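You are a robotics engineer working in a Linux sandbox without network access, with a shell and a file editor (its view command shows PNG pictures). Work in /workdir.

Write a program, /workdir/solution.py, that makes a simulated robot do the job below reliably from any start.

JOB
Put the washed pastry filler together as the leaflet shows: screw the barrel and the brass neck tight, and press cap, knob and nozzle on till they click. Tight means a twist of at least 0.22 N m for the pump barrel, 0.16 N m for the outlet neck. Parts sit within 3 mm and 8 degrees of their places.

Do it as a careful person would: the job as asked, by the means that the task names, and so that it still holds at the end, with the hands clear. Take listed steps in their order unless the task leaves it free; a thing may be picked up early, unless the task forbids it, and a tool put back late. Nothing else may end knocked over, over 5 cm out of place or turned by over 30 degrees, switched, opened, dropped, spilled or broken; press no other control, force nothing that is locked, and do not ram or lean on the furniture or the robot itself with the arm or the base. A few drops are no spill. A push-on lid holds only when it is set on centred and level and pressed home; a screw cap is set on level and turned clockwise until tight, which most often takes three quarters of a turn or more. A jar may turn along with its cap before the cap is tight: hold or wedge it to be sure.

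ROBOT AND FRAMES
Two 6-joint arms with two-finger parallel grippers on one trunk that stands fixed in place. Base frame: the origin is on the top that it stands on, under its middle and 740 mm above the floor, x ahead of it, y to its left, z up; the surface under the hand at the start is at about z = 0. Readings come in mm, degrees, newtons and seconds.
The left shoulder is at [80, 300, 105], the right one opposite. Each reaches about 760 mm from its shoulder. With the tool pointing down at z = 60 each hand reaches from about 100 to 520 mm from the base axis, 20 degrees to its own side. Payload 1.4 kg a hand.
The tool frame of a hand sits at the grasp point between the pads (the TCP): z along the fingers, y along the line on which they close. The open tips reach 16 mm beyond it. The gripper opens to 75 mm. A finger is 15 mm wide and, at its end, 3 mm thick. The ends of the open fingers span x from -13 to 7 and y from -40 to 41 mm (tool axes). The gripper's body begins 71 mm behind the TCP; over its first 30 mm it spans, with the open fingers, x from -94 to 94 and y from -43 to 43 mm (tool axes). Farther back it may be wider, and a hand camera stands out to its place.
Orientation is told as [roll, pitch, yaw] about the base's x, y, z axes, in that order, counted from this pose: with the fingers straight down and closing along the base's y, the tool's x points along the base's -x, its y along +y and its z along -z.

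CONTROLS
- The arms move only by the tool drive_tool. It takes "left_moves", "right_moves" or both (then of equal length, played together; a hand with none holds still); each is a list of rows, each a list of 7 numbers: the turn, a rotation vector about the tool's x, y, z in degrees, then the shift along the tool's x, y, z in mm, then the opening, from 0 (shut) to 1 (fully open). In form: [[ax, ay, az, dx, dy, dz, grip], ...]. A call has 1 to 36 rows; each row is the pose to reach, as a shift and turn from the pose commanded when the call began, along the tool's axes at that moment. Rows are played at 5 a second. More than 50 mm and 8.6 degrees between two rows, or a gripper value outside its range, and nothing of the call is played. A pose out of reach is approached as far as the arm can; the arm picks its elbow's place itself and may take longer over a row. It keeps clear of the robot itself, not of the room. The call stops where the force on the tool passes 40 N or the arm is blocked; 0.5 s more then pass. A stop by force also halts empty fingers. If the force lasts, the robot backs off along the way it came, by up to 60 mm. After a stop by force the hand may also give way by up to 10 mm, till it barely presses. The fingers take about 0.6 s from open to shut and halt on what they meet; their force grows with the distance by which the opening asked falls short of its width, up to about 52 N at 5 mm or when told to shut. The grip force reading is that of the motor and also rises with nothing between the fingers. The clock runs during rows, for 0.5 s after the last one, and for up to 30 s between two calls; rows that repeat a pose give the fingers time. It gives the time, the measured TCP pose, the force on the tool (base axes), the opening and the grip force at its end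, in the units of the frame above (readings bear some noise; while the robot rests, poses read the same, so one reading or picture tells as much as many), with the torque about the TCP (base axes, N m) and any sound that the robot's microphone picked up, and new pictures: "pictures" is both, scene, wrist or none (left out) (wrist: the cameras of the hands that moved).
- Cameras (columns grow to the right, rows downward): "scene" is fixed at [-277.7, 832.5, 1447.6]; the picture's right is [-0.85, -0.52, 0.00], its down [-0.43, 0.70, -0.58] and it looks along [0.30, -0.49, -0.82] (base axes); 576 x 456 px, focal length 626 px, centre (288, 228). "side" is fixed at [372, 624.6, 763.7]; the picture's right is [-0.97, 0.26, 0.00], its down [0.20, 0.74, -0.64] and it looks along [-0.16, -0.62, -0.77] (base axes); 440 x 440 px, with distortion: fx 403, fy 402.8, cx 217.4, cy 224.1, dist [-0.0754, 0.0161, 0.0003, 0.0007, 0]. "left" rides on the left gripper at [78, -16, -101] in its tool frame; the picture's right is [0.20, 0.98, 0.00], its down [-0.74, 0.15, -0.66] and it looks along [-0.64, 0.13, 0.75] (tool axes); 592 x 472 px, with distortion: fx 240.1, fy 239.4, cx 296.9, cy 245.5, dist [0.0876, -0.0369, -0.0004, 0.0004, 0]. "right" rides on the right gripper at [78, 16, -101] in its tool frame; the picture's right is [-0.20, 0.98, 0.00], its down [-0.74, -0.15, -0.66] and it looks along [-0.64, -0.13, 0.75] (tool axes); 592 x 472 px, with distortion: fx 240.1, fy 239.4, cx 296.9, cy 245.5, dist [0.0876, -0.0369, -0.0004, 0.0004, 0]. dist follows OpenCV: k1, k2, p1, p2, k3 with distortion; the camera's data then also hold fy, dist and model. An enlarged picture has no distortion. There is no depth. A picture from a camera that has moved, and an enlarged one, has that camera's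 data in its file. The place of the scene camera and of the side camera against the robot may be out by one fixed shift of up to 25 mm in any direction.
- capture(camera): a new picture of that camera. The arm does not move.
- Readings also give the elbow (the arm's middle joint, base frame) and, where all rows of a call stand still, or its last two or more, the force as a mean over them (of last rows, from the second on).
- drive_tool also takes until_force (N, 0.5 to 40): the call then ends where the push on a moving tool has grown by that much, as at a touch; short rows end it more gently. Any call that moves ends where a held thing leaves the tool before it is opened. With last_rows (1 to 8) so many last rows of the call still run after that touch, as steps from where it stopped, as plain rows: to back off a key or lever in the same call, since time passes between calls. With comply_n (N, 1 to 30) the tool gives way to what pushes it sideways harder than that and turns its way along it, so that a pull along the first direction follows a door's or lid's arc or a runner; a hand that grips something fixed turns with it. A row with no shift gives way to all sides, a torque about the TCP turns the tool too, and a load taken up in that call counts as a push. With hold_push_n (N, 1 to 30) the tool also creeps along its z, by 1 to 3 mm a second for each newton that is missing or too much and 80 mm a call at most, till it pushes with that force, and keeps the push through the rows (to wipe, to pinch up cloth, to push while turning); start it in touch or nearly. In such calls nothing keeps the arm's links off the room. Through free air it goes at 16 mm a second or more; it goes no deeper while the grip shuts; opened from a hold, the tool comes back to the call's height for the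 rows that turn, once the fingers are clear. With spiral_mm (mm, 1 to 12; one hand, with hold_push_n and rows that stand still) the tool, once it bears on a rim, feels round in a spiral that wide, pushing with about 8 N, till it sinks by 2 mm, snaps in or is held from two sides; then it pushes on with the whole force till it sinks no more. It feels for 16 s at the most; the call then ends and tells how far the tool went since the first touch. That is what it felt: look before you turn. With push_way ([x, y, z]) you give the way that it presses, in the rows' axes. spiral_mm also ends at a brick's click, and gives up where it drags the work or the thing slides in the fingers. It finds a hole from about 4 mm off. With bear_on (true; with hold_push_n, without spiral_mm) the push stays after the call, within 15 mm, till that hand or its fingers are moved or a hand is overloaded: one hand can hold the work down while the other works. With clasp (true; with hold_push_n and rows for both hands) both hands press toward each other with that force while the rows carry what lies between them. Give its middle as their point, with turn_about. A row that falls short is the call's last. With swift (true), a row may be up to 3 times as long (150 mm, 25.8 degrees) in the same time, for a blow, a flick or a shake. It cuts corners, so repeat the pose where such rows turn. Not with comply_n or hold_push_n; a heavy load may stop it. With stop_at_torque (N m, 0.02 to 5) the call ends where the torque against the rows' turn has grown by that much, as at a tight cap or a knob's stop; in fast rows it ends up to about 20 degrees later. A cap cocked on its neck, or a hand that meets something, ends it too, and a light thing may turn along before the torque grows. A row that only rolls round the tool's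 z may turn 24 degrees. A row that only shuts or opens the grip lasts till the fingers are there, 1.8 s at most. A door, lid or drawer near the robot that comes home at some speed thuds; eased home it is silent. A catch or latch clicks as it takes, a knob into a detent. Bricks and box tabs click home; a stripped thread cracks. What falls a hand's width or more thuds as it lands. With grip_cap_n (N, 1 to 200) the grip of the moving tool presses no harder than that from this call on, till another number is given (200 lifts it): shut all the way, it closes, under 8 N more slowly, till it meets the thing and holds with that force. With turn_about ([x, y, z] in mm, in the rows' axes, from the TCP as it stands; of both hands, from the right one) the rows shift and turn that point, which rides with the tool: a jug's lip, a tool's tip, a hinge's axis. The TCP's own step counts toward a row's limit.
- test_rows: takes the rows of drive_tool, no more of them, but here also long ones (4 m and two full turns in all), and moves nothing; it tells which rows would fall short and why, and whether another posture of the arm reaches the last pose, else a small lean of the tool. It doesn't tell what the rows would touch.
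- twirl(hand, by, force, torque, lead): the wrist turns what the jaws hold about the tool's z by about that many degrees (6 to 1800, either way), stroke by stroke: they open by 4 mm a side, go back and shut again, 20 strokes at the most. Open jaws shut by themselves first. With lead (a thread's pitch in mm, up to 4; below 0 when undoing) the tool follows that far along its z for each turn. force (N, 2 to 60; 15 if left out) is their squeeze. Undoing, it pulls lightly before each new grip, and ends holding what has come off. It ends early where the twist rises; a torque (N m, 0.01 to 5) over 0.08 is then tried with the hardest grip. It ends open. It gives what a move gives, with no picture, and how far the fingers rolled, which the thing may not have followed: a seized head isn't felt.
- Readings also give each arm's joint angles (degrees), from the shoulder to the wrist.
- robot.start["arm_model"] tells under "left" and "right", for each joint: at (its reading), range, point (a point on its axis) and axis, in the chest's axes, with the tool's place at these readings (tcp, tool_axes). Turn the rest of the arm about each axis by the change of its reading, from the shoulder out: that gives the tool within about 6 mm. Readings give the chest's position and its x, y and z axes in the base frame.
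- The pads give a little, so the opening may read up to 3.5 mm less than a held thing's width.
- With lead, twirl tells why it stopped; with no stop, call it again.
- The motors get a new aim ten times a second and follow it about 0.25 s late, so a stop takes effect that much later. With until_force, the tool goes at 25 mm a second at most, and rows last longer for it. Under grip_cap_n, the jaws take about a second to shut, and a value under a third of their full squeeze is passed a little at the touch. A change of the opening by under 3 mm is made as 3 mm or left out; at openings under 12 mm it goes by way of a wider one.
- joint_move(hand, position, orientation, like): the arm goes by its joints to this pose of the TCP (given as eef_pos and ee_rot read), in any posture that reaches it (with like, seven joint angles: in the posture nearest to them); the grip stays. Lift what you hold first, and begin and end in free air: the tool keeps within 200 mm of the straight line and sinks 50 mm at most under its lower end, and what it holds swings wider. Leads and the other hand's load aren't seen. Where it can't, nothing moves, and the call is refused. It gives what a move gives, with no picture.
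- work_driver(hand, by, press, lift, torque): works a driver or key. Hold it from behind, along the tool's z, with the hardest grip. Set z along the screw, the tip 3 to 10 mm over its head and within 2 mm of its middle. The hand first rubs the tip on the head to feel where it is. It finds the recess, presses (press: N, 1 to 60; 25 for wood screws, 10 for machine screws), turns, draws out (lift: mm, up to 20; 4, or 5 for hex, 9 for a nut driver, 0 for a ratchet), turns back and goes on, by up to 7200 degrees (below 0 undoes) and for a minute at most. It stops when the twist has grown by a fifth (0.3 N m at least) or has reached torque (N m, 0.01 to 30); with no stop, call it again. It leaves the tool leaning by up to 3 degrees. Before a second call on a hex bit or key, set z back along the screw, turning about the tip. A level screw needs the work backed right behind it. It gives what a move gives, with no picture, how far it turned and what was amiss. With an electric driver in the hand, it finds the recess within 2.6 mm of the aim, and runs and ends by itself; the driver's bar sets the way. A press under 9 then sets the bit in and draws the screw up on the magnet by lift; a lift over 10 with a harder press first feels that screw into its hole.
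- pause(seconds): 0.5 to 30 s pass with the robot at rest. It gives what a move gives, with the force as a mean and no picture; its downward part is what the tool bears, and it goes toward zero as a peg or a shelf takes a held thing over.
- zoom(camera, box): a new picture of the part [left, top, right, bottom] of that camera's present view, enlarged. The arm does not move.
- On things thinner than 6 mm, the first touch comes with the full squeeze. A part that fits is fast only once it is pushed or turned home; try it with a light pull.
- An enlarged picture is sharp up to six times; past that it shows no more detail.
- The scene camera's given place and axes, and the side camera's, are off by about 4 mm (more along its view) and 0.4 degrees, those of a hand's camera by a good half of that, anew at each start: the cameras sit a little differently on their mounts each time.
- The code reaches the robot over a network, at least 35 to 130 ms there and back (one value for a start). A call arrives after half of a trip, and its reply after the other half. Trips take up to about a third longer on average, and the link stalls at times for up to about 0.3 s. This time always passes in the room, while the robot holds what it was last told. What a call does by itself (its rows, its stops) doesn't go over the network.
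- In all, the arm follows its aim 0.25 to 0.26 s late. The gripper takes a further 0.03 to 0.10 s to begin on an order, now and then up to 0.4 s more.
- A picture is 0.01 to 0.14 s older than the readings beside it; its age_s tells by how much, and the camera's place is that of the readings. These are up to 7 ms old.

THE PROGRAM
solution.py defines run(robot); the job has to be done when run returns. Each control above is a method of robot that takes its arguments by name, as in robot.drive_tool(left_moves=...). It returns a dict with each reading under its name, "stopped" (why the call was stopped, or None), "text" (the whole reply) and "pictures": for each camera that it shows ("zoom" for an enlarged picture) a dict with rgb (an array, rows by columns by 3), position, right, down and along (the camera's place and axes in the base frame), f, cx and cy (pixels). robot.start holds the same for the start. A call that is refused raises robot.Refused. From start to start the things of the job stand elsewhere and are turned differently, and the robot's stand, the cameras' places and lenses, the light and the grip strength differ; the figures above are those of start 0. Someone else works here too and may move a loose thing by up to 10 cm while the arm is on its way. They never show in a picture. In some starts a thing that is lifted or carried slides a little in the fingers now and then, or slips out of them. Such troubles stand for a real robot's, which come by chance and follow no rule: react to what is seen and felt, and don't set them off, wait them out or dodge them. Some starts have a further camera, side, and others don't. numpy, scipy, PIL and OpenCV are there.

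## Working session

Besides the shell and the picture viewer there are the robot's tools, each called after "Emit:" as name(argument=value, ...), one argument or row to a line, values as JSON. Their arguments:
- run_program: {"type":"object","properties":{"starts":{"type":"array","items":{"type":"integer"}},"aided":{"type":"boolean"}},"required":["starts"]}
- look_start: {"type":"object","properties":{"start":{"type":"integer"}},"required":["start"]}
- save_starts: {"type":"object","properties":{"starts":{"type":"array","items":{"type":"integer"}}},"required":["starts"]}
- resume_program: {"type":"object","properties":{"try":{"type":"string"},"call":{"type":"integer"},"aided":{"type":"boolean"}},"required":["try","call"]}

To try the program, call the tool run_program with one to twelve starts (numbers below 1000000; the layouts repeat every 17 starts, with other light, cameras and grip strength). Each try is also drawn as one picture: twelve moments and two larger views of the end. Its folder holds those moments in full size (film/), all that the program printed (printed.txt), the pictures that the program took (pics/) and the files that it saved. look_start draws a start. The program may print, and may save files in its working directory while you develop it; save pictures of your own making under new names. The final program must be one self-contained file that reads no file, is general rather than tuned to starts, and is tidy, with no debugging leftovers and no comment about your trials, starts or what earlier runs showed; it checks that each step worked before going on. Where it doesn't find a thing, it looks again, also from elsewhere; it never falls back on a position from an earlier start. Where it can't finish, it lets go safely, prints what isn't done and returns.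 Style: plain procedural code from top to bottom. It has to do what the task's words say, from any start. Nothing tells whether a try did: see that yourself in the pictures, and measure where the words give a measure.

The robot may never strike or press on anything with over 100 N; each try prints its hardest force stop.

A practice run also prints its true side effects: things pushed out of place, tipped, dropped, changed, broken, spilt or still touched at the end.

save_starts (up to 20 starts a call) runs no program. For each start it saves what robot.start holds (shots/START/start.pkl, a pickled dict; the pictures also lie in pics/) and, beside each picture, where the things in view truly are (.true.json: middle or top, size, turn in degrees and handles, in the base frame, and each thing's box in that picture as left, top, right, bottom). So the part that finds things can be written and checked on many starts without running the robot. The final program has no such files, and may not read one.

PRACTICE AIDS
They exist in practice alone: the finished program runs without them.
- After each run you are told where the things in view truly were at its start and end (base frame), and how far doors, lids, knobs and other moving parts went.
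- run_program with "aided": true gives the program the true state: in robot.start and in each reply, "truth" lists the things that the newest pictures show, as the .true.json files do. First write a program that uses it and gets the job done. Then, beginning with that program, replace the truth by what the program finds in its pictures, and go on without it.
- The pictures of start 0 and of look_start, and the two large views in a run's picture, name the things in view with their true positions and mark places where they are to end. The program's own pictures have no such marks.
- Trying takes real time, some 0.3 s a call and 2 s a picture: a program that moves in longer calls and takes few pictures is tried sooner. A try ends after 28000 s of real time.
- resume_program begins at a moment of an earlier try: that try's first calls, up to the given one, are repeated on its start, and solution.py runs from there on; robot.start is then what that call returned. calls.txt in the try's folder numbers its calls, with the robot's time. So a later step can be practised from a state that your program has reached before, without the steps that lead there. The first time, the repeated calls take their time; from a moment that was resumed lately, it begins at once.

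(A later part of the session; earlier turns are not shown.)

```bash
cd /workdir && cat src/e_room.py src/f_move.py
```

```text
# ---------------------------------------------------------------- keeping clear

def finger_balls():
    out = []
    for z in (14.5, 10, 5, -1, -7, -14, -23, -34, -48):
        r = np.interp(-z, (-16, 12, 50), (3, 7, 23)) / 2
        back = np.interp(-z, (-16, 12, 32, 48), (-5, -30, -55, -98))
        out += [(x, r, z, r) for x in np.linspace(7 - r, back + r, 4 if z > -20 else 5)]
    return np.array(out)


FINGER_BALLS = finger_balls()
PALM_BALLS = np.array([(x, y, -72, 16) for x in (-5, -25, -45, -65, -83) for y in (-32, -11, 11, 32)]
                      + [(-44, 0, -100, 33), (-44, 0, -130, 33), (-82, 0, -92, 19), (0, 0, -112, 16), (25, 0, -112, 18), (50, 0, -112, 22)])
LINK_BALLS = ((1, (0, 0, 90), 45), (1, (0, 0, 180), 45), (2, (0, 0, 0), 50), (2, (70, 0, 55), 40), (2, (160, 0, 60), 35),
              (3, (0, 0, 0), 45), (3, (50, 0, -60), 42), (4, (0, 0, 0), 40))
PARK = {name: np.array([side * 60, -25, 95, 70, 0, 0.0]) for name, side in zip(HANDS, (1, -1))}


def hand_balls(arm, gap):
    """Centres and radii of balls that fill the gripper, in the tool's frame, for one opening or for many."""
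    balls = np.r_[FINGER_BALLS, FINGER_BALLS * [1, -1, 1, 1], PALM_BALLS, [[84, arm.mount[1, 3], -106, 25]]]
    sides = np.r_[np.repeat([0.5, -0.5], len(FINGER_BALLS)), np.zeros(len(PALM_BALLS) + 1)]
    return balls + np.multiply.outer(gap, np.outer(sides, [0, 1, 0, 0]))


def link_balls(w, arm, q):
    frames = chain(q + joint_errors(w, arm, q))
    foot = foot_pose(w, arm)
    centres = np.concatenate([carry(foot @ frames[link], [at]) for link, at, _ in LINK_BALLS], -2)
    return foot @ frames[-1], centres, np.array([ball[2] for ball in LINK_BALLS], float)


def room_round(w, centres, radii):
    """For each set of balls, the smallest gap to the table and to the things on it."""
    gaps = centres[..., 2] - radii
    for thing in w.things.values():
        if thing.T is not None and not thing.holder:
            T = place_of(w, thing)
            near = np.nonzero(centres[..., 2] - radii < carry(T, thing.body.skin)[:, 2].max() + 40)
            points = carry(inverse(T), centres[near])
            close = ((points > thing.body.low - 40 - radii[near[1], None]) & (points < thing.body.high + 40 + radii[near[1], None])).all(1)
            near = near[0][close], near[1][close]
            gaps[near] = np.minimum(gaps[near], distance_to(thing.body, points[close]) - radii[near[1]])
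    return gaps


def clearance(w, arm, q, gap=None):
    """For each posture, the smallest gap between the arm and everything else, 40 at the most.

    With no opening given, it is for the hand as it is, with what it holds and the other arm where it stands."""
    T, links, link_radii = link_balls(w, arm, q)
    balls = hand_balls(arm, arm.gap if gap is None else gap)
    if gap is None and arm.load:
        points = carry(arm.load.T, arm.load.body.skin)
        balls = np.r_[balls, np.c_[points, np.zeros(len(points))]]
    centres = np.concatenate([carry(T, balls[..., :3]), links], 1)
    radii = np.r_[balls.reshape(-1, *balls.shape[-2:])[0, :, 3], link_radii]
    gaps = room_round(w, centres, radii).min(1)
    if gap is None:
        other = w.arms[HANDS[arm.name == 'left']]
        tool, places, sizes = link_balls(w, other, other.q)
        for centre, size in (*zip(places, sizes + 10), (carry(tool, [-20, 0, -60]), 125)):
            gaps = np.minimum(gaps, (length(centres[:, ::-1][:, ::2] - centre) - radii[::-1][::2]).min(1) - size)
    return np.minimum(gaps, 40)


def route(w, arm, goal, margin=20):
    """Postures that lead to the goal through free air, or None."""
    lifts = np.array([[0, -8, 0, 0, 0, 0], [0, -18, 0, 0, 0, 0], [0, -8, -14, 14, 0, 0], [0, -32, 8, 0, 0, 0], [0, -20, -20, 20, 0, 0]])
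    high = [np.array([q[0], -15, 85, 70, 0, q[5]]) for q in (arm.q, goal)]
    nodes = np.array([arm.q, goal, *np.clip([*(arm.q + lifts), *(goal + lifts)], LOW + 3, HIGH - 3), *high])
    limit = np.minimum(clearance(w, arm, nodes[:2]) - 1.5, margin)
    ends = chain(nodes[:2])[-1][:, :3, 3]

    def free(a, b):
        qs = np.array(waypoints(nodes[a], [nodes[b]], 12, 5))
        away = length(chain(qs)[-1][:, None, :3, 3] - ends)
        return (clearance(w, arm, qs) > np.minimum((limit + 0.2 * away).min(1), margin)).all()

    costs = length((nodes[:, None] - nodes) * [1.5, 1.5, 1, 0.7, 0.5, 0.3])
    paths = [[0, 1]] + [[0, a, 1] for a in range(2, len(nodes))] + [[0, a, b, 1] for a in range(2, len(nodes)) for b in range(2, len(nodes)) if a != b]
    paths += [[0, a, 12, 13, b, 1] for a in range(2, 7) for b in range(7, 12)]
    known = {}
    for path in sorted(paths, key=lambda p: costs[p[:-1], p[1:]].sum() + 3 * len(p)):
        legs = list(zip(path, path[1:]))
        if all(known.get(leg, True) for leg in legs) and all(known[leg] if leg in known else known.setdefault(leg, free(*leg)) for leg in legs):
            return list(nodes[path[1:]])
    return None


def views_of(w, arm, target, distance, slant=12, floor=0, avoid=()):
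    """Postures from which the camera sees the target well, best first; avoid lists directions that were tried."""
    bearing, lean, roll, far, aim = np.random.default_rng(0).uniform([0, 0, 0, -0.25, 14], [360, 70, 360, 0.7, 32], (14000, 5)).T
    cameras = shift(*target) @ turn(2, bearing) @ turn(1, lean) @ shift(0, 0, distance * np.exp(far)) @ turn(0, 180) @ turn(2, roll) @ turn(0, -aim)
    tools = cameras @ inverse(arm.mount)
    q = joints_for(w, arm, tools)
    cost = np.abs(lean - slant) + 70 * np.abs(far) + 0.5 * np.abs(aim - 25) + 0.12 * length(q - arm.q) + 0.15 * np.abs(q[:, 4])
    for way in avoid:
        cost += 1.5 * np.maximum(35 - angle_between(cameras[:, :3, 3] - target, way), 0)
    best = np.nonzero(joint_room(q) > 3)[0]
    balls = hand_balls(arm, 75)
    best = best[(carry(tools[best], balls[:, :3])[..., 2] - balls[:, 3]).min(1, initial=999) > floor]
    for thing in w.things.values():
        if thing.T is not None and not thing.holder and length(middle_of(w, thing) - target) > 15:
            back = inverse(place_of(w, thing))
            cost[best] += 60 * hidden_by(thing.body, carry(back, cameras[best, :3, 3]), carry(back, target + 3 * UP))
    for batch in np.array_split(best[np.argsort(cost[best])][:600], 10):
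        yield from q[batch[clearance(w, arm, q[batch]) > 22]] if len(batch) else ()


# ---------------------------------------------------------------- moving

def waypoints(start, goals, step=40, swing=8):
    """The joint angles of the rows that lead through the goals."""
    out = []
    for goal in goals:
        n = 1
        while True:
            qs = start + (goal - start) * np.linspace(0, 1, n + 1)[:, None]
            T = chain(qs)[-1]
            moves = inverse(T[:-1]) @ T[1:]
            angles = np.degrees(np.arccos(np.clip((np.trace(moves, axis1=1, axis2=2) - 2) / 2, -1, 1)))
            excess = max(length(moves[:, :3, 3]).max() / step, angles.max() / swing)
            if excess <= 1:
                break
            n = int(n * excess) + 1
        out += list(qs[1:])
        start = goal
    return out


def drive(w, arm, goals, grip=None, rest=1, step=40, **options):
    """Leads the joints through the goals. Their aim runs a little ahead, to make up for friction. Returns the last reply."""
    arm.grip = arm.grip if grip is None else float(np.clip(grip / 75, 0, 1))
    before, aims, passed = arm.aim - arm.lead, [arm.aim], [arm.q, *goals[:-1]]
    for goal in goals:
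        arm.lead = np.clip(arm.lead + 0.3 * (goal - before), np.minimum(arm.lead, -0.55 * LAG), np.maximum(arm.lead, 0.55 * LAG))
        aims.append(goal + arm.lead)
        before = goal
    path = waypoints(arm.aim, aims[1:], step) + aims[-1:] * rest
    for i in range(0, len(path), 36):
        rows = [[*np.roll(unscrew(inverse(chain(arm.aim)[-1]) @ T), 3).tolist(), arm.grip] for T in chain(np.array(path[i:i + 36]))[-1]]
        reply = read(w, w.robot.drive_tool(**{arm.name + '_moves': rows}, **options))
        arm.aim = arm.q + arm.lead if reply['stopped'] else path[i:i + 36][-1]
        if reply['stopped']:
            break
    for move in np.diff([*passed, arm.q], axis=0):
        arm.way = np.clip(arm.way + move / 0.14, -1, 1)
    return reply


def settle(arm, gain=0.65):
    """In free air, learns how far the joints trail their aim."""
    lag = arm.aim - arm.q
    excess = lag - np.clip(lag, -1.3 * LAG, 1.3 * LAG)
    arm.aim, arm.lead = arm.aim - excess, arm.lead + gain * (lag - excess - arm.lead)


def aim_pose(w, arm):
    """Where the tool would be if nothing held it up."""
    return tool_pose(w, arm, arm.aim - arm.lead)


def slide(w, arm, T, step=10, **options):
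    """Moves the tool in a straight line to T, as far as the arm reaches."""
    here = aim_pose(w, arm)
    move = unscrew(inverse(here) @ T)
    count = int(max(length(move[:3]) / step, length(move[3:]) / 5)) + 1
    q = joints_for(w, arm, np.array([here @ screw(move * (i + 1) / count) for i in range(count)]))
    return drive(w, arm, list(takewhile(lambda goal: joint_room(goal) > -1.5, q)), **options)


def miss(w, arm, T):
    """How far the tool is from T, along the world's axes."""
    return tool_pose(w, arm)[:3, 3] - T[:3, 3]


def reach(w, arm, T, within=0.9, tries=4, **options):
    """Slides the tool to T through free air and makes good what it falls short. Says whether it got there."""
    for _ in range(tries):
        if slide(w, arm, T, **options)['stopped'] or length(miss(w, arm, T)) > 10:
            return False
        settle(arm)
        log('   reach', miss(w, arm, T))  #DEV
        if length(miss(w, arm, T) * [1, 1, 0.6]) < within:
            break
    return length(miss(w, arm, T)) < 2 + within


def travel(w, arm, goal, **options):
    """Takes the arm to a posture through free air. Says whether it got there."""
    way = route(w, arm, goal) if joint_room(goal) > -1.5 else None
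    if way is None:
        log('no route', arm.q, goal)  #DEV
        return False
    stopped = drive(w, arm, way, **options)['stopped']
    settle(arm, 1)
    return not stopped and length(arm.q - goal) < 8


def take_turn(w, arm):
    """Parks the other arm, so that this one has the table to itself."""
    other = w.arms[HANDS[arm.name == 'left']]
    if length(other.q - PARK[other.name]) > 10 and not travel(w, other, PARK[other.name]):
        drive(w, other, [other.q - [0, 20, 0, 0, 0, 0], PARK[other.name]])


def go_and_see(w, arm, target, distance, **wishes):
    """Takes the arm's camera to a view of the target. Says whether it got there."""
    return any(travel(w, arm, q) for q in islice(views_of(w, arm, target, distance, **wishes), 6))


def zoom_box(w, arm, target, half):
    """The box of the camera's view that shows so many mm round the target."""
    at = carry(inverse(camera_pose(w, arm)), target)
    size = np.clip(half * arm.lens.focal[1] / at[2] * 2 / arm.lens.size[1], 0.2, 0.99) * arm.lens.size
    corner = np.clip(project(arm.lens, at)[0] - size / 2, 0, arm.lens.size - size)
    return np.r_[corner, corner + size]
```

```bash
cd /workdir && cat src/g_survey.py src/h_plan.py
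```

```text
# ---------------------------------------------------------------- looking round

def nearest_arm(w, point):
    return min(w.arms.values(), key=lambda arm: length(arm.foot[:2, 3] - point[:2]))


def look(w, arm, target, half):
    """An enlarged picture of the target, by which the arm takes its bearings on the base and the boards."""
    pic = picture(w, arm, zoom_box(w, arm, target, half))
    marks = [t for t in w.things.values() if t.T is not None and (t.name in FIXTURES[:3] or t.fitted)]
    pic.marks = [t.name for t in marks if getattr(follow(w, pic, t), 'good', False)]
    return pic


def flat(T):
    return shift(T[0, 3], T[1, 3], 0) @ turn(2, np.degrees(np.arctan2(T[1, 0], T[0, 0])))


def first_glance(w):
    """Rough poses of the base and of both boards, from pictures taken high over the table."""
    pics = []
    for arm, side in zip(w.arms.values(), (1, -1)):
        drive(w, arm, [arm.q - [0, 15, 0, 0, 0, 0]])
        for swing, gap in ((-45, 24), (-10, 50), (25, 75)):
            drive(w, arm, [np.array([side * swing, -22, 102, 85, 0, 0.0])], grip=gap)
            pics.append(picture(w, arm))
            follow_fingers(w, picture(w, arm, [198, 140, 395, 297]))
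        drive(w, arm, [PARK[arm.name]])
    boards = []
    for score, T in guesses(w, w.things['pump board'], pics, (350, 0), 700):
        if score > 0.3 and all(length(T[:3, 3] - other[:3, 3]) > 220 for other in boards):
            boards.append(T)
    centre = np.mean([T[:2, 3] for T in boards[:2]], 0) if len(boards) > 1 else (350, 0)
    return [T for _, T in guesses(w, w.base, pics, centre, 160 if len(boards) > 1 else 600)[:1]], boards[:2]


def pin_down(w, arm, names, near):
    """Tells which of the fixtures stands near a point, and sets the arm's bearings by it."""
    tried = []
    for _ in range(3):
        if go_and_see(w, arm, near, 320, floor=150, avoid=tried):
            pic = picture(w, arm, zoom_box(w, arm, near, 190))
            tried.append(pic.pose[:3, 3] - near)
            seen = []
            for thing in map(w.things.get, names):
                kept = thing.T, w.P.copy()
                seen.append((find(w, thing, [pic], near, 140), thing.T, thing))
                thing.T, w.P = kept
            log('pin', arm.name, [(t.name, round(s, 2)) for s, _, t in seen])  #DEV
            score, T, thing = max(seen, key=lambda item: item[0])
            if score:
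                if thing.T is None:
                    put(w, thing, flat(T), [30, 30, 0.1, 0.05, 0.05, 8])
                if getattr(follow(w, pic, thing, least=0.3, start=inverse(pic.pose) @ T), 'good', False):
                    return True
    return False


def find_fixtures(w):
    """Finds the base, the boards and the leaflet that stands behind the base. Says whether the base was found."""
    bases, boards = first_glance(w)
    if not bases:
        return False
    leaflet = w.things['leaflet']

    def behind(T):
        return flat(T) @ turn(2, 180 * (T[:2, 1] @ T[:2, 3] < 0)) @ shift(0, 255, 0)

    put(w, leaflet, behind(bases[0]), [0] * 6)
    for arm in sorted(w.arms.values(), key=lambda arm: length(arm.foot[:3, 3] - bases[0][:3, 3])):
        take_turn(w, arm)
        if not pin_down(w, arm, ['base'], bases[0][:3, 3] + 30 * UP):
            return False
        put(w, leaflet, behind(w.base.T), [30, 12, 0.1, 0.05, 0.05, 2])
        for T in boards:
            if nearest_arm(w, T[:3, 3] - bases[0][:3, 3]) is arm:
                pin_down(w, arm, [name for name in FIXTURES[1:3] if w.things[name].T is None], T[:3, 3])
    return True


def sweep(w, spots, times, most):
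    """Pictures that show each of the spots so many times, taken by the nearer arm."""
    pics = []
    spots = spots[room_round(w, spots[:, None] + 8 * UP, np.zeros(1))[:, 0] > 0]
    need = np.full(len(spots), float(times))
    near = np.exp(-(length(spots[:, None] - spots) / 130) ** 2)
    mine = {name: np.array([nearest_arm(w, spot).name == name for spot in spots]) for name in HANDS}
    for arm in w.arms.values():
        for _ in range(most):
            wish = near @ (need * mine[arm.name]) ** 2
            if wish.max() < 2.5:
                break
            take_turn(w, arm)
            target = spots[wish.argmax()]
            if go_and_see(w, arm, target, 320, floor=150, avoid=[pic.pose[:3, 3] - target for pic in pics[-2:]]):
                pic = look(w, arm, target, 190)
                local = carry(inverse(pic.pose), spots)
                need -= project(pic.lens, local)[1] & ~in_front(blockers_of(w, pic, None), local) & (length(local) < 550)
                pic.from_base = inverse(w.base.T) @ pic.pose
                pics += [pic] * bool(pic.marks)
            need = np.maximum(need - 0.4 * near[wish.argmax()], 0)
    for pic in pics:
        pic.pose = w.base.T @ pic.from_base
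    return pics


def table_spots(w):
    return carry(w.base.T, np.stack(np.meshgrid(np.arange(-450, 451, 50), np.arange(-200, 201, 50), 20), -1).reshape(-1, 3))


def survey(w):
    """Finds the loose parts round the base and the boards."""
    w.pics = pics = sweep(w, table_spots(w), 3, 8)
    dump(w)  #DEV
    leaflet, guess = w.things['leaflet'], w.things['leaflet'].T
    if not best_of(w, leaflet, [guess @ shift(x, 0, 0) for x in (0, -45, 45, -90, 90)], pics, [18, 12, 0.1, 0.05, 0.05, 2], 0.3):
        put(w, leaflet, guess, [0] * 6)
    for name in NAMES[len(FIXTURES):]:
        w.things[name].score = find(w, w.things[name], pics, w.base.T[:2, 3], 600, 0.3)


# ---------------------------------------------------------------- choosing grips

def leaflet_step(name, on, x, entry, release, home, lean, squeeze, finish):
    return Bag(name=name, on=on, x=x, entry=entry, release=release, home=home, lean=lean, squeeze=squeeze, finish=finish)


# The part, what takes it and where along the base; the heights of its lower end as it meets that, is let go
# and is home; how far the hand may lean, how hard it squeezes, and what makes the part fast.
STEPS = [leaflet_step(*row) for row in (
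    ('ball', 'base', IN, 50, 50, 19, 35, 15, 'drop'),
    ('ball 2', 'base', OUT, 50, 50, 19, 35, 15, 'drop'),
    ('cage', 'base', IN, 50, 26, 21, 35, 200, 'drop'),
    ('gasket', 'base', PUMP, 50, 51, 34, 25, 5, 'drop'),
    ('barrel', 'base', PUMP, 50, 42, 37, 60, 200, 'screw'),
    ('neck', 'base', OUT, 50, 42, 39, 60, 200, 'screw'),
    ('piston', 'barrel', PUMP, 112, 40, 37, 60, 200, 'set'),
    ('cap', 'piston', PUMP, 152, 102, 102, 50, 200, 'press'),
    ('knob', 'piston', PUMP, 152, 138, 138, 60, 200, 'press'),
    ('nozzle', 'neck', OUT, 84, 72, 72, 60, 200, 'press'),
    ('collar', 'nozzle', OUT, 127, 75, 72, 50, 20, 'set'),
    ('hopper', 'base', IN, 70, 40, 40, 45, 200, 'set'),
    ('cover', 'hopper', IN, 128, 122, 122, 50, 200, 'set'))]
HOVER = 12

# Where the fingers may pinch each kind: heights along its axis, the width there, the stretch that has
# this width, how far the pinch lies off the axis, and whether the part can be fitted in that grip.
PINCHES = {
    'ball': [([8], 16, (8, 8), 0, True)],
    'cage': [([38], 4, (20, 46), 0, True), ([9], 24, (0, 16), 0, False)],
    'gasket': [([2.5, 3.4], 39, (0, 5), 0, True)],
    'barrel': [([62, 50], 40, (0, 75), 0, True), ([35, 15], 40, (0, 75), 0, False)],
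    'neck': [([23], 32, (11, 33), 0, True)],
    'piston': [([102, 92], 10, (14, 113), 0, True), ([65, 35], 10, (14, 113), 0, False), ([7], 29, (0, 14), 0, False)],
    'cap': [([8], 49, (0, 16), 0, True)],
    'knob': [([13], 32, (6, 20), 0, True)],
    'nozzle': [([12, 16], 23, (0, 20), 0, True)],
    'collar': [([7], 54, (0, 13), 0, True)],
    'hopper': [([77], 3.3, (44, 88), side * 36.2, True) for side in (1, -1)],
    'cover': [([21], 18, (10, 29), 0, True)],
}
LEANS = np.array([0, 10, 20, 30, 37, 44, 51, 58, 66, 90, 114, 122, 129, 136, 143, 150, 165])
SPINS = np.arange(0, 360, 15)
SPARES = (17, 7)
SLANTS = (0, -12, 12)


def grips_of(arm, thing):
    """All grips on a thing, as poses of the tool in its frame, apart from the spin about its axis."""
    out = []
    for heights, width, (low, high), aside, final in PINCHES[thing.kind]:
        for height, lean, ahead in product(heights, np.r_[-LEANS[:0:-1], LEANS, 180], (14,) if thing.kind == 'gasket' else (3, 7, 11)):
            G = shift(0, aside, height) @ turn(1, lean + 180) @ shift(1, 0, -ahead)
            x, _, z = carry(inverse(G), np.outer(np.arange(low, high + 0.5), UP)).T
            touch = ((z < 16) & (z > -12) & (x < 7) & (x > np.interp(z, (-12, 16), (-29, -4.4)))).sum()
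            balls = hand_balls(arm, width + 3 + 2 * bool(aside))
            if (distance_to(thing.body, carry(G, balls[:, :3])) > balls[:, 3] - 0.5).all():
                out.append((G, width, lean, 60 / (touch + 4) + 0.25 * ahead + 0.03 * abs(height - thing.body.middle[2]), final))
    return Bag(**dict(zip(('G', 'width', 'lean', 'cost', 'final'), map(np.array, zip(*out)))))


def grip_costs(w, arm, T, G, opening, lift, spins=SPINS):
    """The cost of each grip at each spin on a thing at T; endless where the arm can't take it and go straight up by the lift."""
    tools = (T @ turn(2, spins)) @ G[:, None]
    costs = np.full(tools.shape[:2], np.inf)
    corners = [(x, y, z) for x, z in ((7, 16), (-98, -50), (98, -95)) for y in (-3, 3)]
    g, s = np.nonzero(carry(tools, corners)[..., 2].min(-1) > 0)
    q = joints_for(w, arm, tools[g, s])
    ok = joint_room(q) > 2
    g, s, q = g[ok], s[ok], q[ok]
    room = np.minimum(joint_room(q), joint_room(joints_for(w, arm, shift(0, 0, np.broadcast_to(lift, len(G))[g]) @ tools[g, s])) + 1)
    ok = np.nonzero(room > 2)[0]
    for part in np.array_split(ok, len(ok) // 500 + 1) if len(ok) else ():
        gaps = clearance(w, arm, q[part], opening[g[part]])
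        cost = 10 / np.maximum(gaps, 0.5) + 25 / room[part] + 0.03 * np.abs(q[part, 4]) + 0.01 * np.abs(q[part, 5])
        cost += 0.06 * np.maximum(length(tools[g[part], s[part], :2, 3] - arm.foot[:2, 3]) - 420, 0)
        costs[g[part], s[part]] = np.where(gaps > 0.8, cost, np.inf)
    return costs


def pick_costs(w, arm, thing, grips):
    """The costs of taking a thing where it lies, by how far the fingers open, grip and spin, and those spins."""
    spins = np.r_[SPINS + np.degrees(np.arctan2(thing.T[2, 1], thing.T[2, 0])), 0, 180]
    costs = np.array([grip_costs(w, arm, thing.T, grips.G, grips.width + spare, 45, spins) + 30 / spare for spare in SPARES])
    if thing.kind == 'cage':
        costs[:, grips.width < 10, :-2] = np.inf
    return costs + grips.cost[:, None] + 25 * np.abs((thing.T @ turn(2, spins))[:, 2, 1]), spins


def rest_costs(w, arm, rest, G, width):
    """The costs of setting a thing down, by how far it leans as it is let go, grip and spin."""
    return np.array([grip_costs(w, arm, shift(0, 0, abs(slant) / 6) @ rest.T, G @ turn(1, slant), width + 14, 45, rest.spins) + abs(slant)
                     for slant in SLANTS])


def seat_pose(w, step, height):
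    """The pose of a step's part with its lower end at this height over the table, in line with what takes it."""
    at = carry(w.base.T, [step.x, 0, height])
    if step.on != 'base':
        T = place_of(w, w.things[step.on])
        at = T[:3, 3] + T[:3, 2] * min(height - T[2, 3], w.things[step.on].body.high[2])
    return pose(w.base.T[:3, :3], [at[0], at[1], height])


def stroke_lengths(costs):
    """For each spin, how far the hand can turn clockwise from it, up to 105 degrees."""
    return 15 * np.cumprod([np.isfinite(np.roll(costs, k, -1)) for k in range(8)], 0).sum(0) - 15


def seat_costs(w, arm, thing, step, G, width):
    """The cost of fitting the part with each grip at each spin."""
    lean = angle_between(-G[:, :3, 2], UP)
    costs = np.full((len(G), len(SPINS)), np.inf)
    ok = lean < step.lean
    lift = np.maximum(step.entry + HOVER - step.release, thing.body.high[2] + 18 - G[ok, 2, 3])
    costs[ok] = grip_costs(w, arm, seat_pose(w, step, step.release), G[ok], width[ok] + 10, lift)
    return costs + 0.12 * lean[:, None]


def free_spots(w, thing, count):
    """Places on the bare table with room round them, among the things that are known to stand on it."""
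    known = np.concatenate([carry(t.T, t.body.skin)[:, :2] for t in map(w.things.get, FIXTURES) if t.T is not None])
    hull = ConvexHull(known).equations
    spots = grid_round((350, 0), 10, 20, 30).reshape(-1, 3)
    spots = spots[((spots[:, :2] @ hull[:, :2].T + hull[:, 2]).max(1) < -20) & (spots[:, 0] > 110)]
    room = np.full(len(spots), 90.0)
    for other in w.things.values():
        if other.T is not None and other is not thing and not other.holder:
            room = np.minimum(room, distance_to(other.body, carry(inverse(place_of(w, other)), spots)))
    wish, out = room - 0.04 * length(spots - w.base.T[:3, 3]), []
    for _ in range(count):
        if room[wish.argmax()] > thing.body.size + 12:
            out.append(spots[wish.argmax()])
        wish -= 60 * np.exp(-(length(spots - spots[wish.argmax()]) / 80) ** 2)
    return out


def plan_grip(w, thing, step):
    """The best arm and grip to take a thing with, and where it may be set down for a better grip."""
    arms = list(w.arms.values())
    grips = grips_of(arms[0], thing)
    picks = [pick_costs(w, arm, thing, grips) for arm in arms]
    first = np.array([costs.min((0, 2)) for costs, _ in picks])
    kept, thing.T = thing.T, None
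    last = np.array([seat_costs(w, arm, thing, step, grips.G, grips.width).min(1) for arm in arms]) + np.where(grips.final, 0, np.inf)
    onward, rests = last, []
    for turns, enough in (([np.eye(4)], 45), (turn(2, np.arange(0, 360, 45)) @ turn(1, 95 if thing.kind == 'piston' else 90), 55)):
        if (first + onward).min() > enough and np.isfinite(first).any():
            for spot, rot in product(free_spots(w, thing, 8 if len(turns) == 1 else 5), turns):
                rests.append(Bag(T=at_rest(w, thing.body, rot, spot), spins=SPINS if len(turns) == 1 else np.array([0, 180])))
                rests[-1].costs = np.array([rest_costs(w, arm, rests[-1], grips.G, grips.width).min(2) for arm in arms])
            for _ in range(3):
                for rest in rests:
                    rest.value = (rest.costs[:, 0] + grips.cost + onward).min() + 20
                onward = np.min([last] + [rest.costs.min(1) + rest.value for rest in rests], 0)
    thing.T = kept
    a, g = np.unravel_index((first + onward).argmin(), first.shape)
    log('plan', thing.name, arms[a].name, 'lean', grips.lean[g], 'G', grips.G[g][:3, 3], 'first', first[a, g], 'last', last[a, g], 'onward', onward[a, g], len(rests))  #DEV
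    if not np.isfinite(first[a, g] + onward[a, g]):
        return None
    costs, spins = picks[a]
    spare, spin = np.unravel_index(costs[:, g].argmin(), costs[:, g].shape)
    return Bag(arm=arms[a], G=turn(2, spins[spin]) @ grips.G[g], width=grips.width[g], opening=grips.width[g] + SPARES[spare],
               direct=last[a, g] <= onward[a, g], rests=rests)
```

```bash
cd /workdir && cat src/i_handle.py src/j_fit.py
```

```text
# ---------------------------------------------------------------- taking and setting down

def seen(w, pic, thing, **options):
    found = follow(w, pic, thing, least=0.27, **options)
    log('  see', thing.name, found and (found.match, found.share, found.surprise, found.step), len(pic.marks), true_error(w, thing))  #DEV
    snap(w, pic, thing.name)  #DEV
    return bool(found and found.good)


def close_looks(w, point, distance, half, slants):
    """Pictures of a place from several sides."""
    arm, pics = nearest_arm(w, point), []
    take_turn(w, arm)
    for slant in slants:
        if go_and_see(w, arm, point, distance, slant=slant, avoid=[pic.pose[:3, 3] - point for pic in pics]):
            pics.append(look(w, arm, point, half))
    return pics


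def inspect(w, thing):
    """Finds out exactly how a loose thing lies; looks farther and farther round if it is gone. Says whether it was found."""
    point = None if thing.T is None else middle_of(w, thing)
    for radius in (0, 150, 600):
        if radius == 150 and point is not None:
            find(w, thing, close_looks(w, point, 300, 190, (10, 30, 30)), point, radius, 0.3)
        elif radius:
            find(w, thing, sweep(w, table_spots(w), 3, 8), w.base.T[:2, 3], radius, 0.3)
        if thing.T is not None:
            point = middle_of(w, thing)
            pics = close_looks(w, point, 170 + thing.body.size, 70 + thing.body.size, (15, 45))
            known = [thing.T]
            if pics and find(w, thing, pics, point, 30):
                known = [thing.T] + [upside_down(thing.body, thing.T)] * (thing.kind in ('knob', 'cap', 'collar', 'neck')) + known
            score = best_of(w, thing, known, pics, [3, 3, 3, 7, 7, 15], 0.35)
            if score and thing.kind == 'barrel': log('ribs', ribs(w, pics, thing))  #DEV
            if score and thing.kind == 'barrel' and ribs(w, pics, thing) < 0:
                thing.T = upside_down(thing.body, thing.T)
                put(w, thing, thing.T, [1.2, 1.2, 1.2, 3, 3, 6])
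            log('inspect', thing.name, radius, score, true_error(w, thing))  #DEV
            for i, pic in enumerate(pics): snap(w, pic, thing.name + '_i%d' % i)  #DEV
            if score:
                return True
    return False


def set_fingers(w, arm, gap, squeeze=200):
    return drive(w, arm, [], grip=gap, rest=3, grip_cap_n=squeeze)


def holds(arm, width):
    return max(width - 6, 0.4 * width) < arm.gap < width + 3


def pick(w, thing, plan, squeeze):
    """Takes a thing and lifts it. Says whether it is in the hand."""
    arm = plan.arm
    take_turn(w, arm)
    set_fingers(w, arm, plan.opening)
    if not travel(w, arm, joints_for(w, arm, shift(0, 0, 45) @ thing.T @ plan.G)):
        return False
    for heights in ((45, 20), (0,)):
        there = seen(w, look(w, arm, middle_of(w, thing), thing.body.size + 30), thing)
        if not (there and all(reach(w, arm, shift(0, 0, height) @ thing.T @ plan.G, 0.9 + height / 30, until_force=22) for height in heights)):
            slide(w, arm, shift(0, 0, 45) @ thing.T @ plan.G)
            return False
    G = inverse(thing.T) @ tool_pose(w, arm)
    log('  close', thing.name, unscrew(inverse(plan.G) @ G))  #DEV
    set_fingers(w, arm, 0, squeeze)
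    log('  gap', arm.gap, plan.width)  #DEV
    if holds(arm, plan.width):
        off = unscrew(inverse(plan.G) @ G)
        put(w, thing, inverse(plan.G @ screw(off * [1, 0, 1, 0, 1, 0])), [2, 0.5, 2, 2, 5, 2], holder=arm)
        arm.load, arm.width = thing, plan.width
    else:
        set_fingers(w, arm, plan.opening)
    slide(w, arm, shift(0, 0, 45) @ tool_pose(w, arm))
    shake(w, arm)
    return bool(arm.load) and in_hand(w, arm)


def shake(w, arm, degrees=0.25):
    """Allows for the arm's bending under a load that has changed."""
    w.P[arm.slots[LOCAL], arm.slots[LOCAL]] += degrees ** 2


def in_hand(w, arm, target=None):
    """Looks how the part sits in the fingers. If it is gone, it counts as lying below them. Says whether it is there."""
    thing = arm.load
    if holds(arm, arm.width):
        pic = look(w, arm, middle_of(w, thing) if target is None else target, thing.body.size + 40)
        for spread in ([0.5, 0.1, 0.5, 0.3, 1.5, 0.3], [4, 1, 4, 3, 15, 3]):
            unsettle(w, thing, spread)
            if seen(w, pic, thing):
                break
        return True
    put(w, thing, at_rest(w, thing.body, np.eye(4), middle_of(w, thing)), [0] * 6)
    arm.load = None
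    return False


def let_go(w, arm, spare, lift):
    """Opens the fingers and draws the hand up."""
    thing = arm.load
    set_fingers(w, arm, arm.width + spare)
    if thing:
        put(w, thing, place_of(w, thing), [1.5, 1.5, 2, 4, 4, 4])
    arm.load = None
    shake(w, arm)
    slide(w, arm, shift(0, 0, lift) @ tool_pose(w, arm))


def set_down(w, arm, rests):
    """Stands or lays the held part where it can be taken again with a better grip."""
    thing, G = arm.load, inverse(arm.load.T)
    costs = [rest_costs(w, arm, rest, G[None], np.array([arm.width]))[:, 0] + rest.value for rest in rests]
    for i in np.argsort([cost.min() for cost in costs])[:4]:
        slant, spin = np.unravel_index(costs[i].argmin(), costs[i].shape)
        T = shift(0, 0, abs(SLANTS[slant]) / 6) @ rests[i].T @ turn(2, rests[i].spins[spin])
        log('  set down', T[:3, 3], SLANTS[slant], costs[i].min())  #DEV
        if np.isfinite(costs[i].min()) and travel(w, arm, joints_for(w, arm, shift(0, 0, 45) @ T @ G @ turn(1, SLANTS[slant]))):
            if in_hand(w, arm):
                goal = T @ inverse(thing.T) @ turn(1, SLANTS[slant])
                depth = carry(goal @ thing.T, thing.body.skin)[:, 2].min() - ground_at(w, T[:2, 3])
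                reach(w, arm, shift(0, 0, 8 - depth) @ goal, until_force=22)
                slide(w, arm, shift(0, 0, -1.5 - depth) @ goal, step=3, until_force=15)
                let_go(w, arm, 14, 45)
            return True
    return False


# ---------------------------------------------------------------- fitting

GIVE = np.array([0.18, 0.14, 0.17, 1.4, 1.5, 4.0])


def pushing(w, arm, q, point, force):
    """The aim of the joints with which a point of the tool, held up at the posture q, pushes down with a force."""
    frames = chain(q + joint_errors(w, arm, q))
    at, down = carry(frames[-1], point), -force * foot_pose(w, arm)[2, :3]
    torques = [sign * np.cross(at - frame[:3, 3], down) @ frame[:3, axis] / 1000 for frame, (axis, sign) in zip(frames, JOINT_AXES)]
    return q + (GIVE + np.maximum(w.x[arm.slots][SAG], 0)) * torques


def line_up(w, arm, step, spin, heights):
    """Brings the held part over its seat by sight. Says whether it is still in the hand."""
    for height in heights:
        reach(w, arm, seat_pose(w, step, height) @ turn(2, spin) @ inverse(arm.load.T), until_force=22)
        if not in_hand(w, arm, seat_pose(w, step, height)[:3, 3]):
            return False
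        log('  over seat', unscrew(inverse(seat_pose(w, step, height) @ turn(2, spin)) @ place_of(w, arm.load)))  #DEV
    return True


def bring(w, arm, step):
    """Carries the held part over its seat. Returns the spin at which it is to go in, or None."""
    thing = arm.load
    costs = seat_costs(w, arm, thing, step, inverse(thing.T)[None], np.array([arm.width]))[0]
    for i in np.argsort(costs)[:4]:
        above = seat_pose(w, step, step.entry + HOVER) @ turn(2, SPINS[i]) @ inverse(thing.T)
        if np.isfinite(costs[i]) and travel(w, arm, joints_for(w, arm, above)):
            return SPINS[i]
    return None


def guide(w, arm, poses, **options):
    """Leads the held part through these poses, as far as the arm reaches. Returns how far it ends above the last one."""
    tools = np.array(poses) @ inverse(arm.load.T)
    drive(w, arm, list(takewhile(lambda goal: joint_room(goal) > -1.5, joints_for(w, arm, tools))), **options)
    return place_of(w, arm.load)[2, 3] - poses[-1][2, 3]


def feel_in(w, arm, seat, depth):
    """Lowers the held part by depth past the rim at seat, circling on the rim if it catches. Says whether it went in."""
    down = [shift(0, 0, -z) @ seat for z in np.linspace(0, depth, 5)]
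    short = guide(w, arm, down)
    log('  probe', short, arm.force)  #DEV
    if short > 2 and arm.force[2] > 8:
        radii = np.r_[0, np.linspace(1, 4, 20), 2, 0]
        short = guide(w, arm, [shift(r * np.cos(1.05 * i), r * np.sin(1.05 * i), -2.3) @ seat for i, r in enumerate(radii)] + down[2:])
        log('  spiral', short, arm.force)  #DEV
    return short < 2 or arm.force[2] < 8


def sounds(reply):
    return [line for line in reply['text'].splitlines() if not line.startswith(('left', 'right', 'chest', 'time'))]


def peek(w, arm, thing, tag):  #DEV
    pic = picture(w, arm, zoom_box(w, arm, middle_of(w, thing), 70)); snap(w, pic, tag)  #DEV
    log('  true', tag, TRUE.get(thing.kind), TRUE['base'])  #DEV


def insert(w, arm, step, spin):
    thing = arm.load

    def seat(height):
        return seat_pose(w, step, height) @ turn(2, spin)

    heights = (step.entry + HOVER, step.entry + 4)
    for _ in range(5):
        if not line_up(w, arm, step, spin, heights):
            return False
        checkpoint(w, step, 'held %d' % spin)  #DEV
        reach(w, arm, seat(step.entry + 2) @ inverse(thing.T), within=0.7)
        if step.release >= step.entry or feel_in(w, arm, seat(step.entry), 7):
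            break
        heights = heights[1:]
    else:
        return False
    short = guide(w, arm, [seat(z) for z in np.r_[np.arange(step.entry - 10, step.release, -4), step.release]], until_force=16)
    log('  down', short, arm.force, sounds(DEV.last)); peek(w, arm, thing, 'in')  #DEV
    if step.finish == 'press':
        q, point = joints_for(w, arm, seat(step.release) @ inverse(thing.T)), carry(thing.T, thing.body.middle)
        for force in (5, 10, 15, 20, 25, 30):
            reply = drive(w, arm, [pushing(w, arm, q, point, force)], rest=2)
            log('  press', force, arm.force, place_of(w, thing)[2, 3], sounds(reply)); peek(w, arm, thing, 'press')  #DEV
        drive(w, arm, [q], rest=2)
    let_go(w, arm, 10, max(25, thing.body.high[2] + 18 - inverse(thing.T)[2, 3]))
    put(w, thing, inverse(w.base.T) @ seat(step.home), [0.5, 0.5, 2, 1, 1, 5], fitted=True)
    return True


def plan_stroke(w, thing):
    """The arm, the grip and the spins with which a seated part is best turned."""
    T, kept, best = place_of(w, thing), thing.T, (np.inf, None)
    thing.T = None
    for arm in w.arms.values():
        grips = grips_of(arm, thing)
        ok = grips.final & (np.abs(grips.lean) < 40)
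        G, opening = grips.G[ok], grips.width[ok] + 12
        turning = grip_costs(w, arm, T, G, opening, 0)
        costs = grip_costs(w, arm, T, G, opening, 30) + (grips.cost + 0.2 * np.abs(grips.lean))[ok, None]
        for count in range(2, 8):
            worst = np.max([np.roll(turning, k, -1) for k in range(count + 1)], 0) + costs + 70 / count
            g, s = np.unravel_index(worst.argmin(), worst.shape)
            best = min(best, (worst[g, s], Bag(arm=arm, G=G[g], width=grips.width[ok][g], spins=SPINS[s] - np.arange(0, 15 * count + 1, 7.5), lean=grips.lean[ok][g])),
                       key=lambda pair: pair[0])
    thing.T = kept
    return best[1]


def tighten(w, thing, step):
    plan = plan_stroke(w, thing)
    arm = plan.arm
    log('stroke', arm.name, plan.lean, plan.spins[0], plan.spins[-1], plan.G[:3, 3])  #DEV

    def tool(spin, height=0):
        return shift(0, 0, height) @ place_of(w, thing) @ turn(2, spin) @ plan.G

    take_turn(w, arm)
    set_fingers(w, arm, plan.width + 12)
    travel(w, arm, joints_for(w, arm, tool(plan.spins[0], 30)))
    seen(w, look(w, arm, middle_of(w, thing), 70), thing)
    reach(w, arm, tool(plan.spins[0], 30), 2)
    checkpoint(w, step, 'screw')  #DEV
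    for _ in range(8):
        reach(w, arm, tool(plan.spins[0]), 1.2, until_force=22)
        set_fingers(w, arm, 0)
        for part in np.array_split(plan.spins[1:], 3):
            reply = drive(w, arm, list(joints_for(w, arm, tool(part, -2))), stop_at_torque=0.35)
            log('  turn', part[-1], arm.force, np.array(reply[arm.name + '_ft_torque']), arm.aim - arm.q, sounds(reply)); peek(w, arm, thing, 'turn')  #DEV
            if reply['stopped']:
                break
        set_fingers(w, arm, plan.width + 12)
        if reply['stopped']:
            break
        drive(w, arm, list(joints_for(w, arm, tool(plan.spins[::-1]))))
    slide(w, arm, shift(0, 0, 30) @ tool_pose(w, arm))
    return True


def check(w, thing, step):
    for pic in close_looks(w, middle_of(w, thing), 170, 70, (5,) if step.home < 35 else (40,)):
        seen(w, pic, thing)
    log('  true', TRUE.get(thing.kind))  #DEV
    return True


def do_step(w, step):
    thing = w.things[step.name]
    for _ in range(6):
        checkpoint(w, step)  #DEV
        if not inspect(w, thing):
            return False
        plan = plan_grip(w, thing, step)
        if not plan:
            return False
        if not pick(w, thing, plan, step.squeeze):
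            continue
        spin = bring(w, plan.arm, step) if plan.direct else None
        if spin is None:
            if not set_down(w, plan.arm, plan.rests):
                return False
        elif insert(w, plan.arm, step, spin) and check(w, thing, step):
            return step.finish != 'screw' or tighten(w, thing, step) and check(w, thing, step)
        elif plan.arm.load:
            return False
    return False
```

```bash
cd /workdir && cat dev/hooks.py build.py dev/res.sh dev/sub.py; cat exp/e6.py; cat exp/e9.py; ls runs; nproc; free -g
```

```text
import pickle, time, os, sys
np.set_printoptions(precision=2,suppress=True,linewidth=200)
cv2.setNumThreads(1)
def short(n): return n if 'board' in n else n.split()[-1]
def truth_poses(truth):
    """name -> candidate poses from a truth list"""
    out={}; nb=0
    for t in truth:
        n=short(t['name']); c=np.array(t['centre'],float)
        if n=='ball': n=('ball','ball 2')[nb]; nb+=1
        if n in ('base','hopper board','pump board','leaflet'): out[n]=[shift(c[0],c[1],0)@turn(2,t['yaw'])]; continue
        b=SHAPES[n.rstrip(' 2')]
        if t['tilt']<3 or t['tilt']>177 or 'ball' in n: out[n]=[pose(at=c)@turn(2,t['yaw'])@turn(0,0 if 'ball' in n else t['tilt'])@pose(at=-b.middle)]
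        else: out[n]=[pose(at=c)@turn(2,a)@turn(1,t['tilt'])@turn(2,s)@pose(at=-b.middle) for a in range(0,360,20) for s in ((0,60,120) if n=='cage' else (0,))]
    return out
def overlay(w,pic,k=1,fingers=True):
    im=cv2.resize((255*pic.rgb**.8).astype(np.uint8),None,fx=k,fy=k,interpolation=cv2.INTER_CUBIC); items=blockers_of(w,pic,None); n=10 if pic.q is pic.arm.q else 5
    for i,(b,T) in enumerate(items):
        if i>=n or (i%5<2 and fingers):
            e=visible_edges(pic,b,T,items[:i]+items[i+1:])
            for (u,v),c in zip(e.pixels*k,e.contour): im[int(v),int(u):int(u)+2]=(0,255,0) if c else (255,0,255)
    return im
T00=time.time(); TRUE={}; DEV=Bag(n=0,pics=[],w=None)
def fmt(x):
    if isinstance(x,(float,np.floating)): return '%.2f'%x
    if isinstance(x,np.ndarray): return '['+' '.join('%.1f'%v if np.abs(x).max()>.95 else '%.2f'%v for v in x.ravel())+']'
    if isinstance(x,(tuple,list)): return '('+' '.join(map(fmt,x))+')'
    if isinstance(x,dict) and 'centre' in x: return '%s yaw %d tilt %d'%(np.array(x['centre']).astype(int),x['yaw'],x['tilt'])
    return str(x)
def log(*a):
    with open('log.txt','a') as f: print('[%d|%.0f]'%(DEV.n,time.time()-T00),*map(fmt,a),file=f)
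def note_truth(tr):
    if not tr: return
    balls=[t for t in tr if 'ball' in t['name']]
    for t in tr:
        if 'ball' not in t['name']: TRUE[short(t['name'])]=t
    if len(balls)==2: TRUE['ball'],TRUE['ball 2']=balls
    DEV.balls=balls
class Spy:
    def __init__(s,r): s.r=r; s.start=r.start; s.Refused=r.Refused; note_truth(r.start.get('truth'))
    def __getattr__(s,k):
        def f(**a):
            r=getattr(s.r,k)(**a); DEV.n+=1; note_truth(r.get('truth')); DEV.last=r
            if 'left_joint angles' in r: open('q.txt','a').write('%d %s %s\n'%(DEV.n,k,' '.join(str(v) for h in HANDS for v in r[h+'_joint angles']+r[h+'_force'])))
            if r.get('stopped'): log('STOP',k,r['stopped'])
            return r
        return f
def true_error(w,t):
    c=[TRUE[k] for k in TRUE if k.rstrip(' 2')==t.kind]+(getattr(DEV,'balls',[]) if t.kind=='ball' else [])
    if not c or t.T is None: return None
    c=min(c,key=lambda x:length(middle_of(w,t)-x['centre'])); B=truth_poses([TRUE['base']])['base'][0]
    e=carry(inverse(w.base.T),middle_of(w,t))-carry(inverse(B),c['centre'])
    return '%s tilt %.0f/%d'%(np.round(e,1),angle_between(place_of(w,t)[:3,2],UP),c['tilt'])
def dump(w):
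    pics=[Bag(**{k:v for k,v in vars(p).items() if k not in('lab','tints','rgb','arm','chroma')},arm=p.arm.name,cast=np.median((np.log(p.rgb+.02)[...,::2]-np.log(p.rgb+.02)[...,1:2]-p.chroma)[::20,::20].reshape(-1,2),0),png=cv2.imencode('.png',(p.rgb*255).round().astype(np.uint8))[1]) for p in w.pics]
    things={n:t.T for n,t in w.things.items()}; arms={n:Bag(**vars(a)) for n,a in w.arms.items()}
    pickle.dump((w.x,w.P,things,arms,pics,dict(TRUE)),open('survey.pkl','wb'))
def snap(w,pic,tag):
    os.makedirs('ov',exist_ok=True); cv2.imwrite('ov/%03d_%s.jpg'%(DEV.n,tag.replace(' ','_')),overlay(w,pic)[...,::-1],[cv2.IMWRITE_JPEG_QUALITY,92])
def keep_state(w,arm,shot):
    if not isinstance(w.robot,Spy): return
    os.makedirs('st',exist_ok=True)
    things={n:dict(T=t.T,holder=t.holder and t.holder.name,fitted=t.fitted) for n,t in w.things.items()}
    arms={n:Bag(**dict(vars(a),load=a.load and a.load.name)) for n,a in w.arms.items()}
    pickle.dump((w.x,w.P,things,arms,arm.name,dict(shot,rgb=cv2.imencode('.png',shot['rgb'])[1]),dict(TRUE)),open('st/%03d.pkl'%DEV.n,'wb'))
def pack(w):
    things={n:dict(T=t.T,holder=t.holder and t.holder.name,fitted=t.fitted) for n,t in w.things.items()}
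    arms={n:Bag(**dict(vars(a),load=a.load and a.load.name)) for n,a in w.arms.items()}
    return (w.x,w.P,things,arms,dict(TRUE))
def checkpoint(w,step,tag=''):
    os.makedirs('cp',exist_ok=True); pickle.dump(pack(w),open('cp/%04d.pkl'%DEV.n,'wb')); log('== CP',DEV.n,step.name,tag)
def restore(robot,path):
    x,P,things,arms,TR=pickle.load(open(path,'rb'))[:5]; TRUE.update(TR if isinstance(TR,dict) else {})
    w=Bag(robot=robot and Spy(robot),arms=arms,things={},x=x,P=P); DEV.n=int(os.path.basename(path)[:-4])
    for i,name in enumerate(NAMES):
        kind=name.rstrip(' 2'); v=things[name]
        w.things[name]=Bag(name=name,kind=kind,body=SHAPES[kind],colour=LOOKS[kind][0],slots=np.arange(6)+72+6*i,T=v['T'],holder=arms.get(v['holder']),fitted=v['fitted'])
    for a in arms.values(): a.load=w.things.get(a.load); a.lead=getattr(a,'lead',a.aim-a.q)
    w.base=w.things['base']; return w
#!/usr/bin/env python3
"""build.py [final] [main file]: joins src/*.py into solution.py (lines marked #DEV are dropped in the final one)"""
import sys,glob,re
final='final' in sys.argv
mains=[a for a in sys.argv[1:] if a.endswith('.py')]
txt=''.join(open(f).read() for f in sorted(glob.glob('/workdir/src/[a-z]_*.py')))
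if final:
    txt=''.join(l for l in txt.splitlines(True) if '#DEV' not in l).rstrip()+'\n'
else:
    txt+='\n'+open('/workdir/dev/hooks.py').read()
    open('/workdir/dev/lib.py','w').write(txt)
    for m in mains: txt+='\n'+open(m).read()
if final or mains: open('/workdir/solution.py','w').write(txt)
compile(txt,'s','exec'); print(len(txt.splitlines()),'lines')
#!/bin/bash
# res.sh RUN CALL FIRST LAST [main]
cd /workdir; (echo "RUN,CALL,FIRST,LAST='$1',$2,$3,$4"; cat ${5:-exp/r.py}) > /tmp/main.py; python3 build.py /tmp/main.py
def sub(p,*pairs):
    p='/workdir/'+p; s=open(p).read()
    for a,b in pairs:
        assert a in s,(p,a); s=s.replace(a,b)
    open(p,'w').write(s)
def run(robot):
    w=new_world(Spy(robot))
    if not find_fixtures(w): return
    survey(w)
    for t in w.things.values(): log(t.name,round(getattr(t,'score',0),2),true_error(w,t))
    for step in STEPS[:5]:
        if not do_step(w,step): print('failed',step.name); break
    checkpoint(w,STEPS[4],'end')
def run(robot):
    w=restore(robot,'/workdir/runs/%s/cp/%04d.pkl'%(RUN,CALL))
    for step in STEPS[4:6][::-1]:
        thing=w.things[step.name]; plan=plan_stroke(w,thing); arm=plan.arm
        def tool(spin, height=0): return shift(0, 0, height) @ place_of(w, thing) @ turn(2, spin) @ plan.G
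        take_turn(w, arm); set_fingers(w, arm, plan.width + 12); travel(w, arm, joints_for(w, arm, tool(plan.spins[0], 30)))
        seen(w, look(w, arm, middle_of(w, thing), 70), thing); reach(w, arm, tool(plan.spins[0], 30), 2)
        def rep(tag,r):
            T=inverse(place_of(w,thing))@tool_pose(w,arm)@inverse(plan.G)
            log(tag,np.degrees(np.arctan2(T[1,0],T[0,0])),'tq',r[arm.name+'_ft_torque'][2],'lag6',(arm.aim-arm.q)[5],sounds(r))
        for k in range(6):
            reach(w, arm, tool(plan.spins[0]), 1.5, until_force=22); set_fingers(w, arm, 0)
            r=drive(w, arm, list(joints_for(w, arm, tool(plan.spins[1:], -1))), stop_at_torque=0.1); rep('stroke',r); peek(w,arm,thing,'t')
            set_fingers(w, arm, plan.width + 12)
            T=inverse(place_of(w,thing))@tool_pose(w,arm)@inverse(plan.G); at=np.degrees(np.arctan2(T[1,0],T[0,0])); at=plan.spins[0]-(plan.spins[0]-at+20)%360+20
            drive(w, arm, list(joints_for(w, arm, tool(np.linspace(at,plan.spins[0],14)))))
            if r['stopped']: break
        reach(w, arm, tool(plan.spins[0]), 1.5, until_force=22); set_fingers(w, arm, 0); checkpoint(w,step,'near')
        for k in range(1,15):
            r=drive(w, arm, list(joints_for(w, arm, tool(plan.spins[0]-np.array([k*4-2,k*4]), -1)))); rep('inc %d'%(4*k),r)
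            if k%3==0: peek(w,arm,thing,'t')
            if r[arm.name+'_ft_torque'][2]>1.1: break
        peek(w,arm,thing,'t')
        set_fingers(w, arm, plan.width + 12); slide(w, arm, shift(0, 0, 30) @ tool_pose(w, arm))
002_start1
003_start1
004_start0
005_start0
005_start11
005_start3
006_start12
006_start13
006_start6
007_start3
008_start0
009_start0
010_start0
011_start0
011_start1
011_start13
011_start2
011_start3
012_start10
012_start11
012_start12
012_start14
012_start15
012_start16
012_start4
012_start5
012_start6
012_start7
012_start8
012_start9
013_start14
013_start9
014_start3
015_start1
016_start3
017_start3
018_start3
019_start3
020_start3
2
               total        used        free      shared  buff/cache   available
Mem:               3           0           3           0           0           3
Swap:              0           0           0
```

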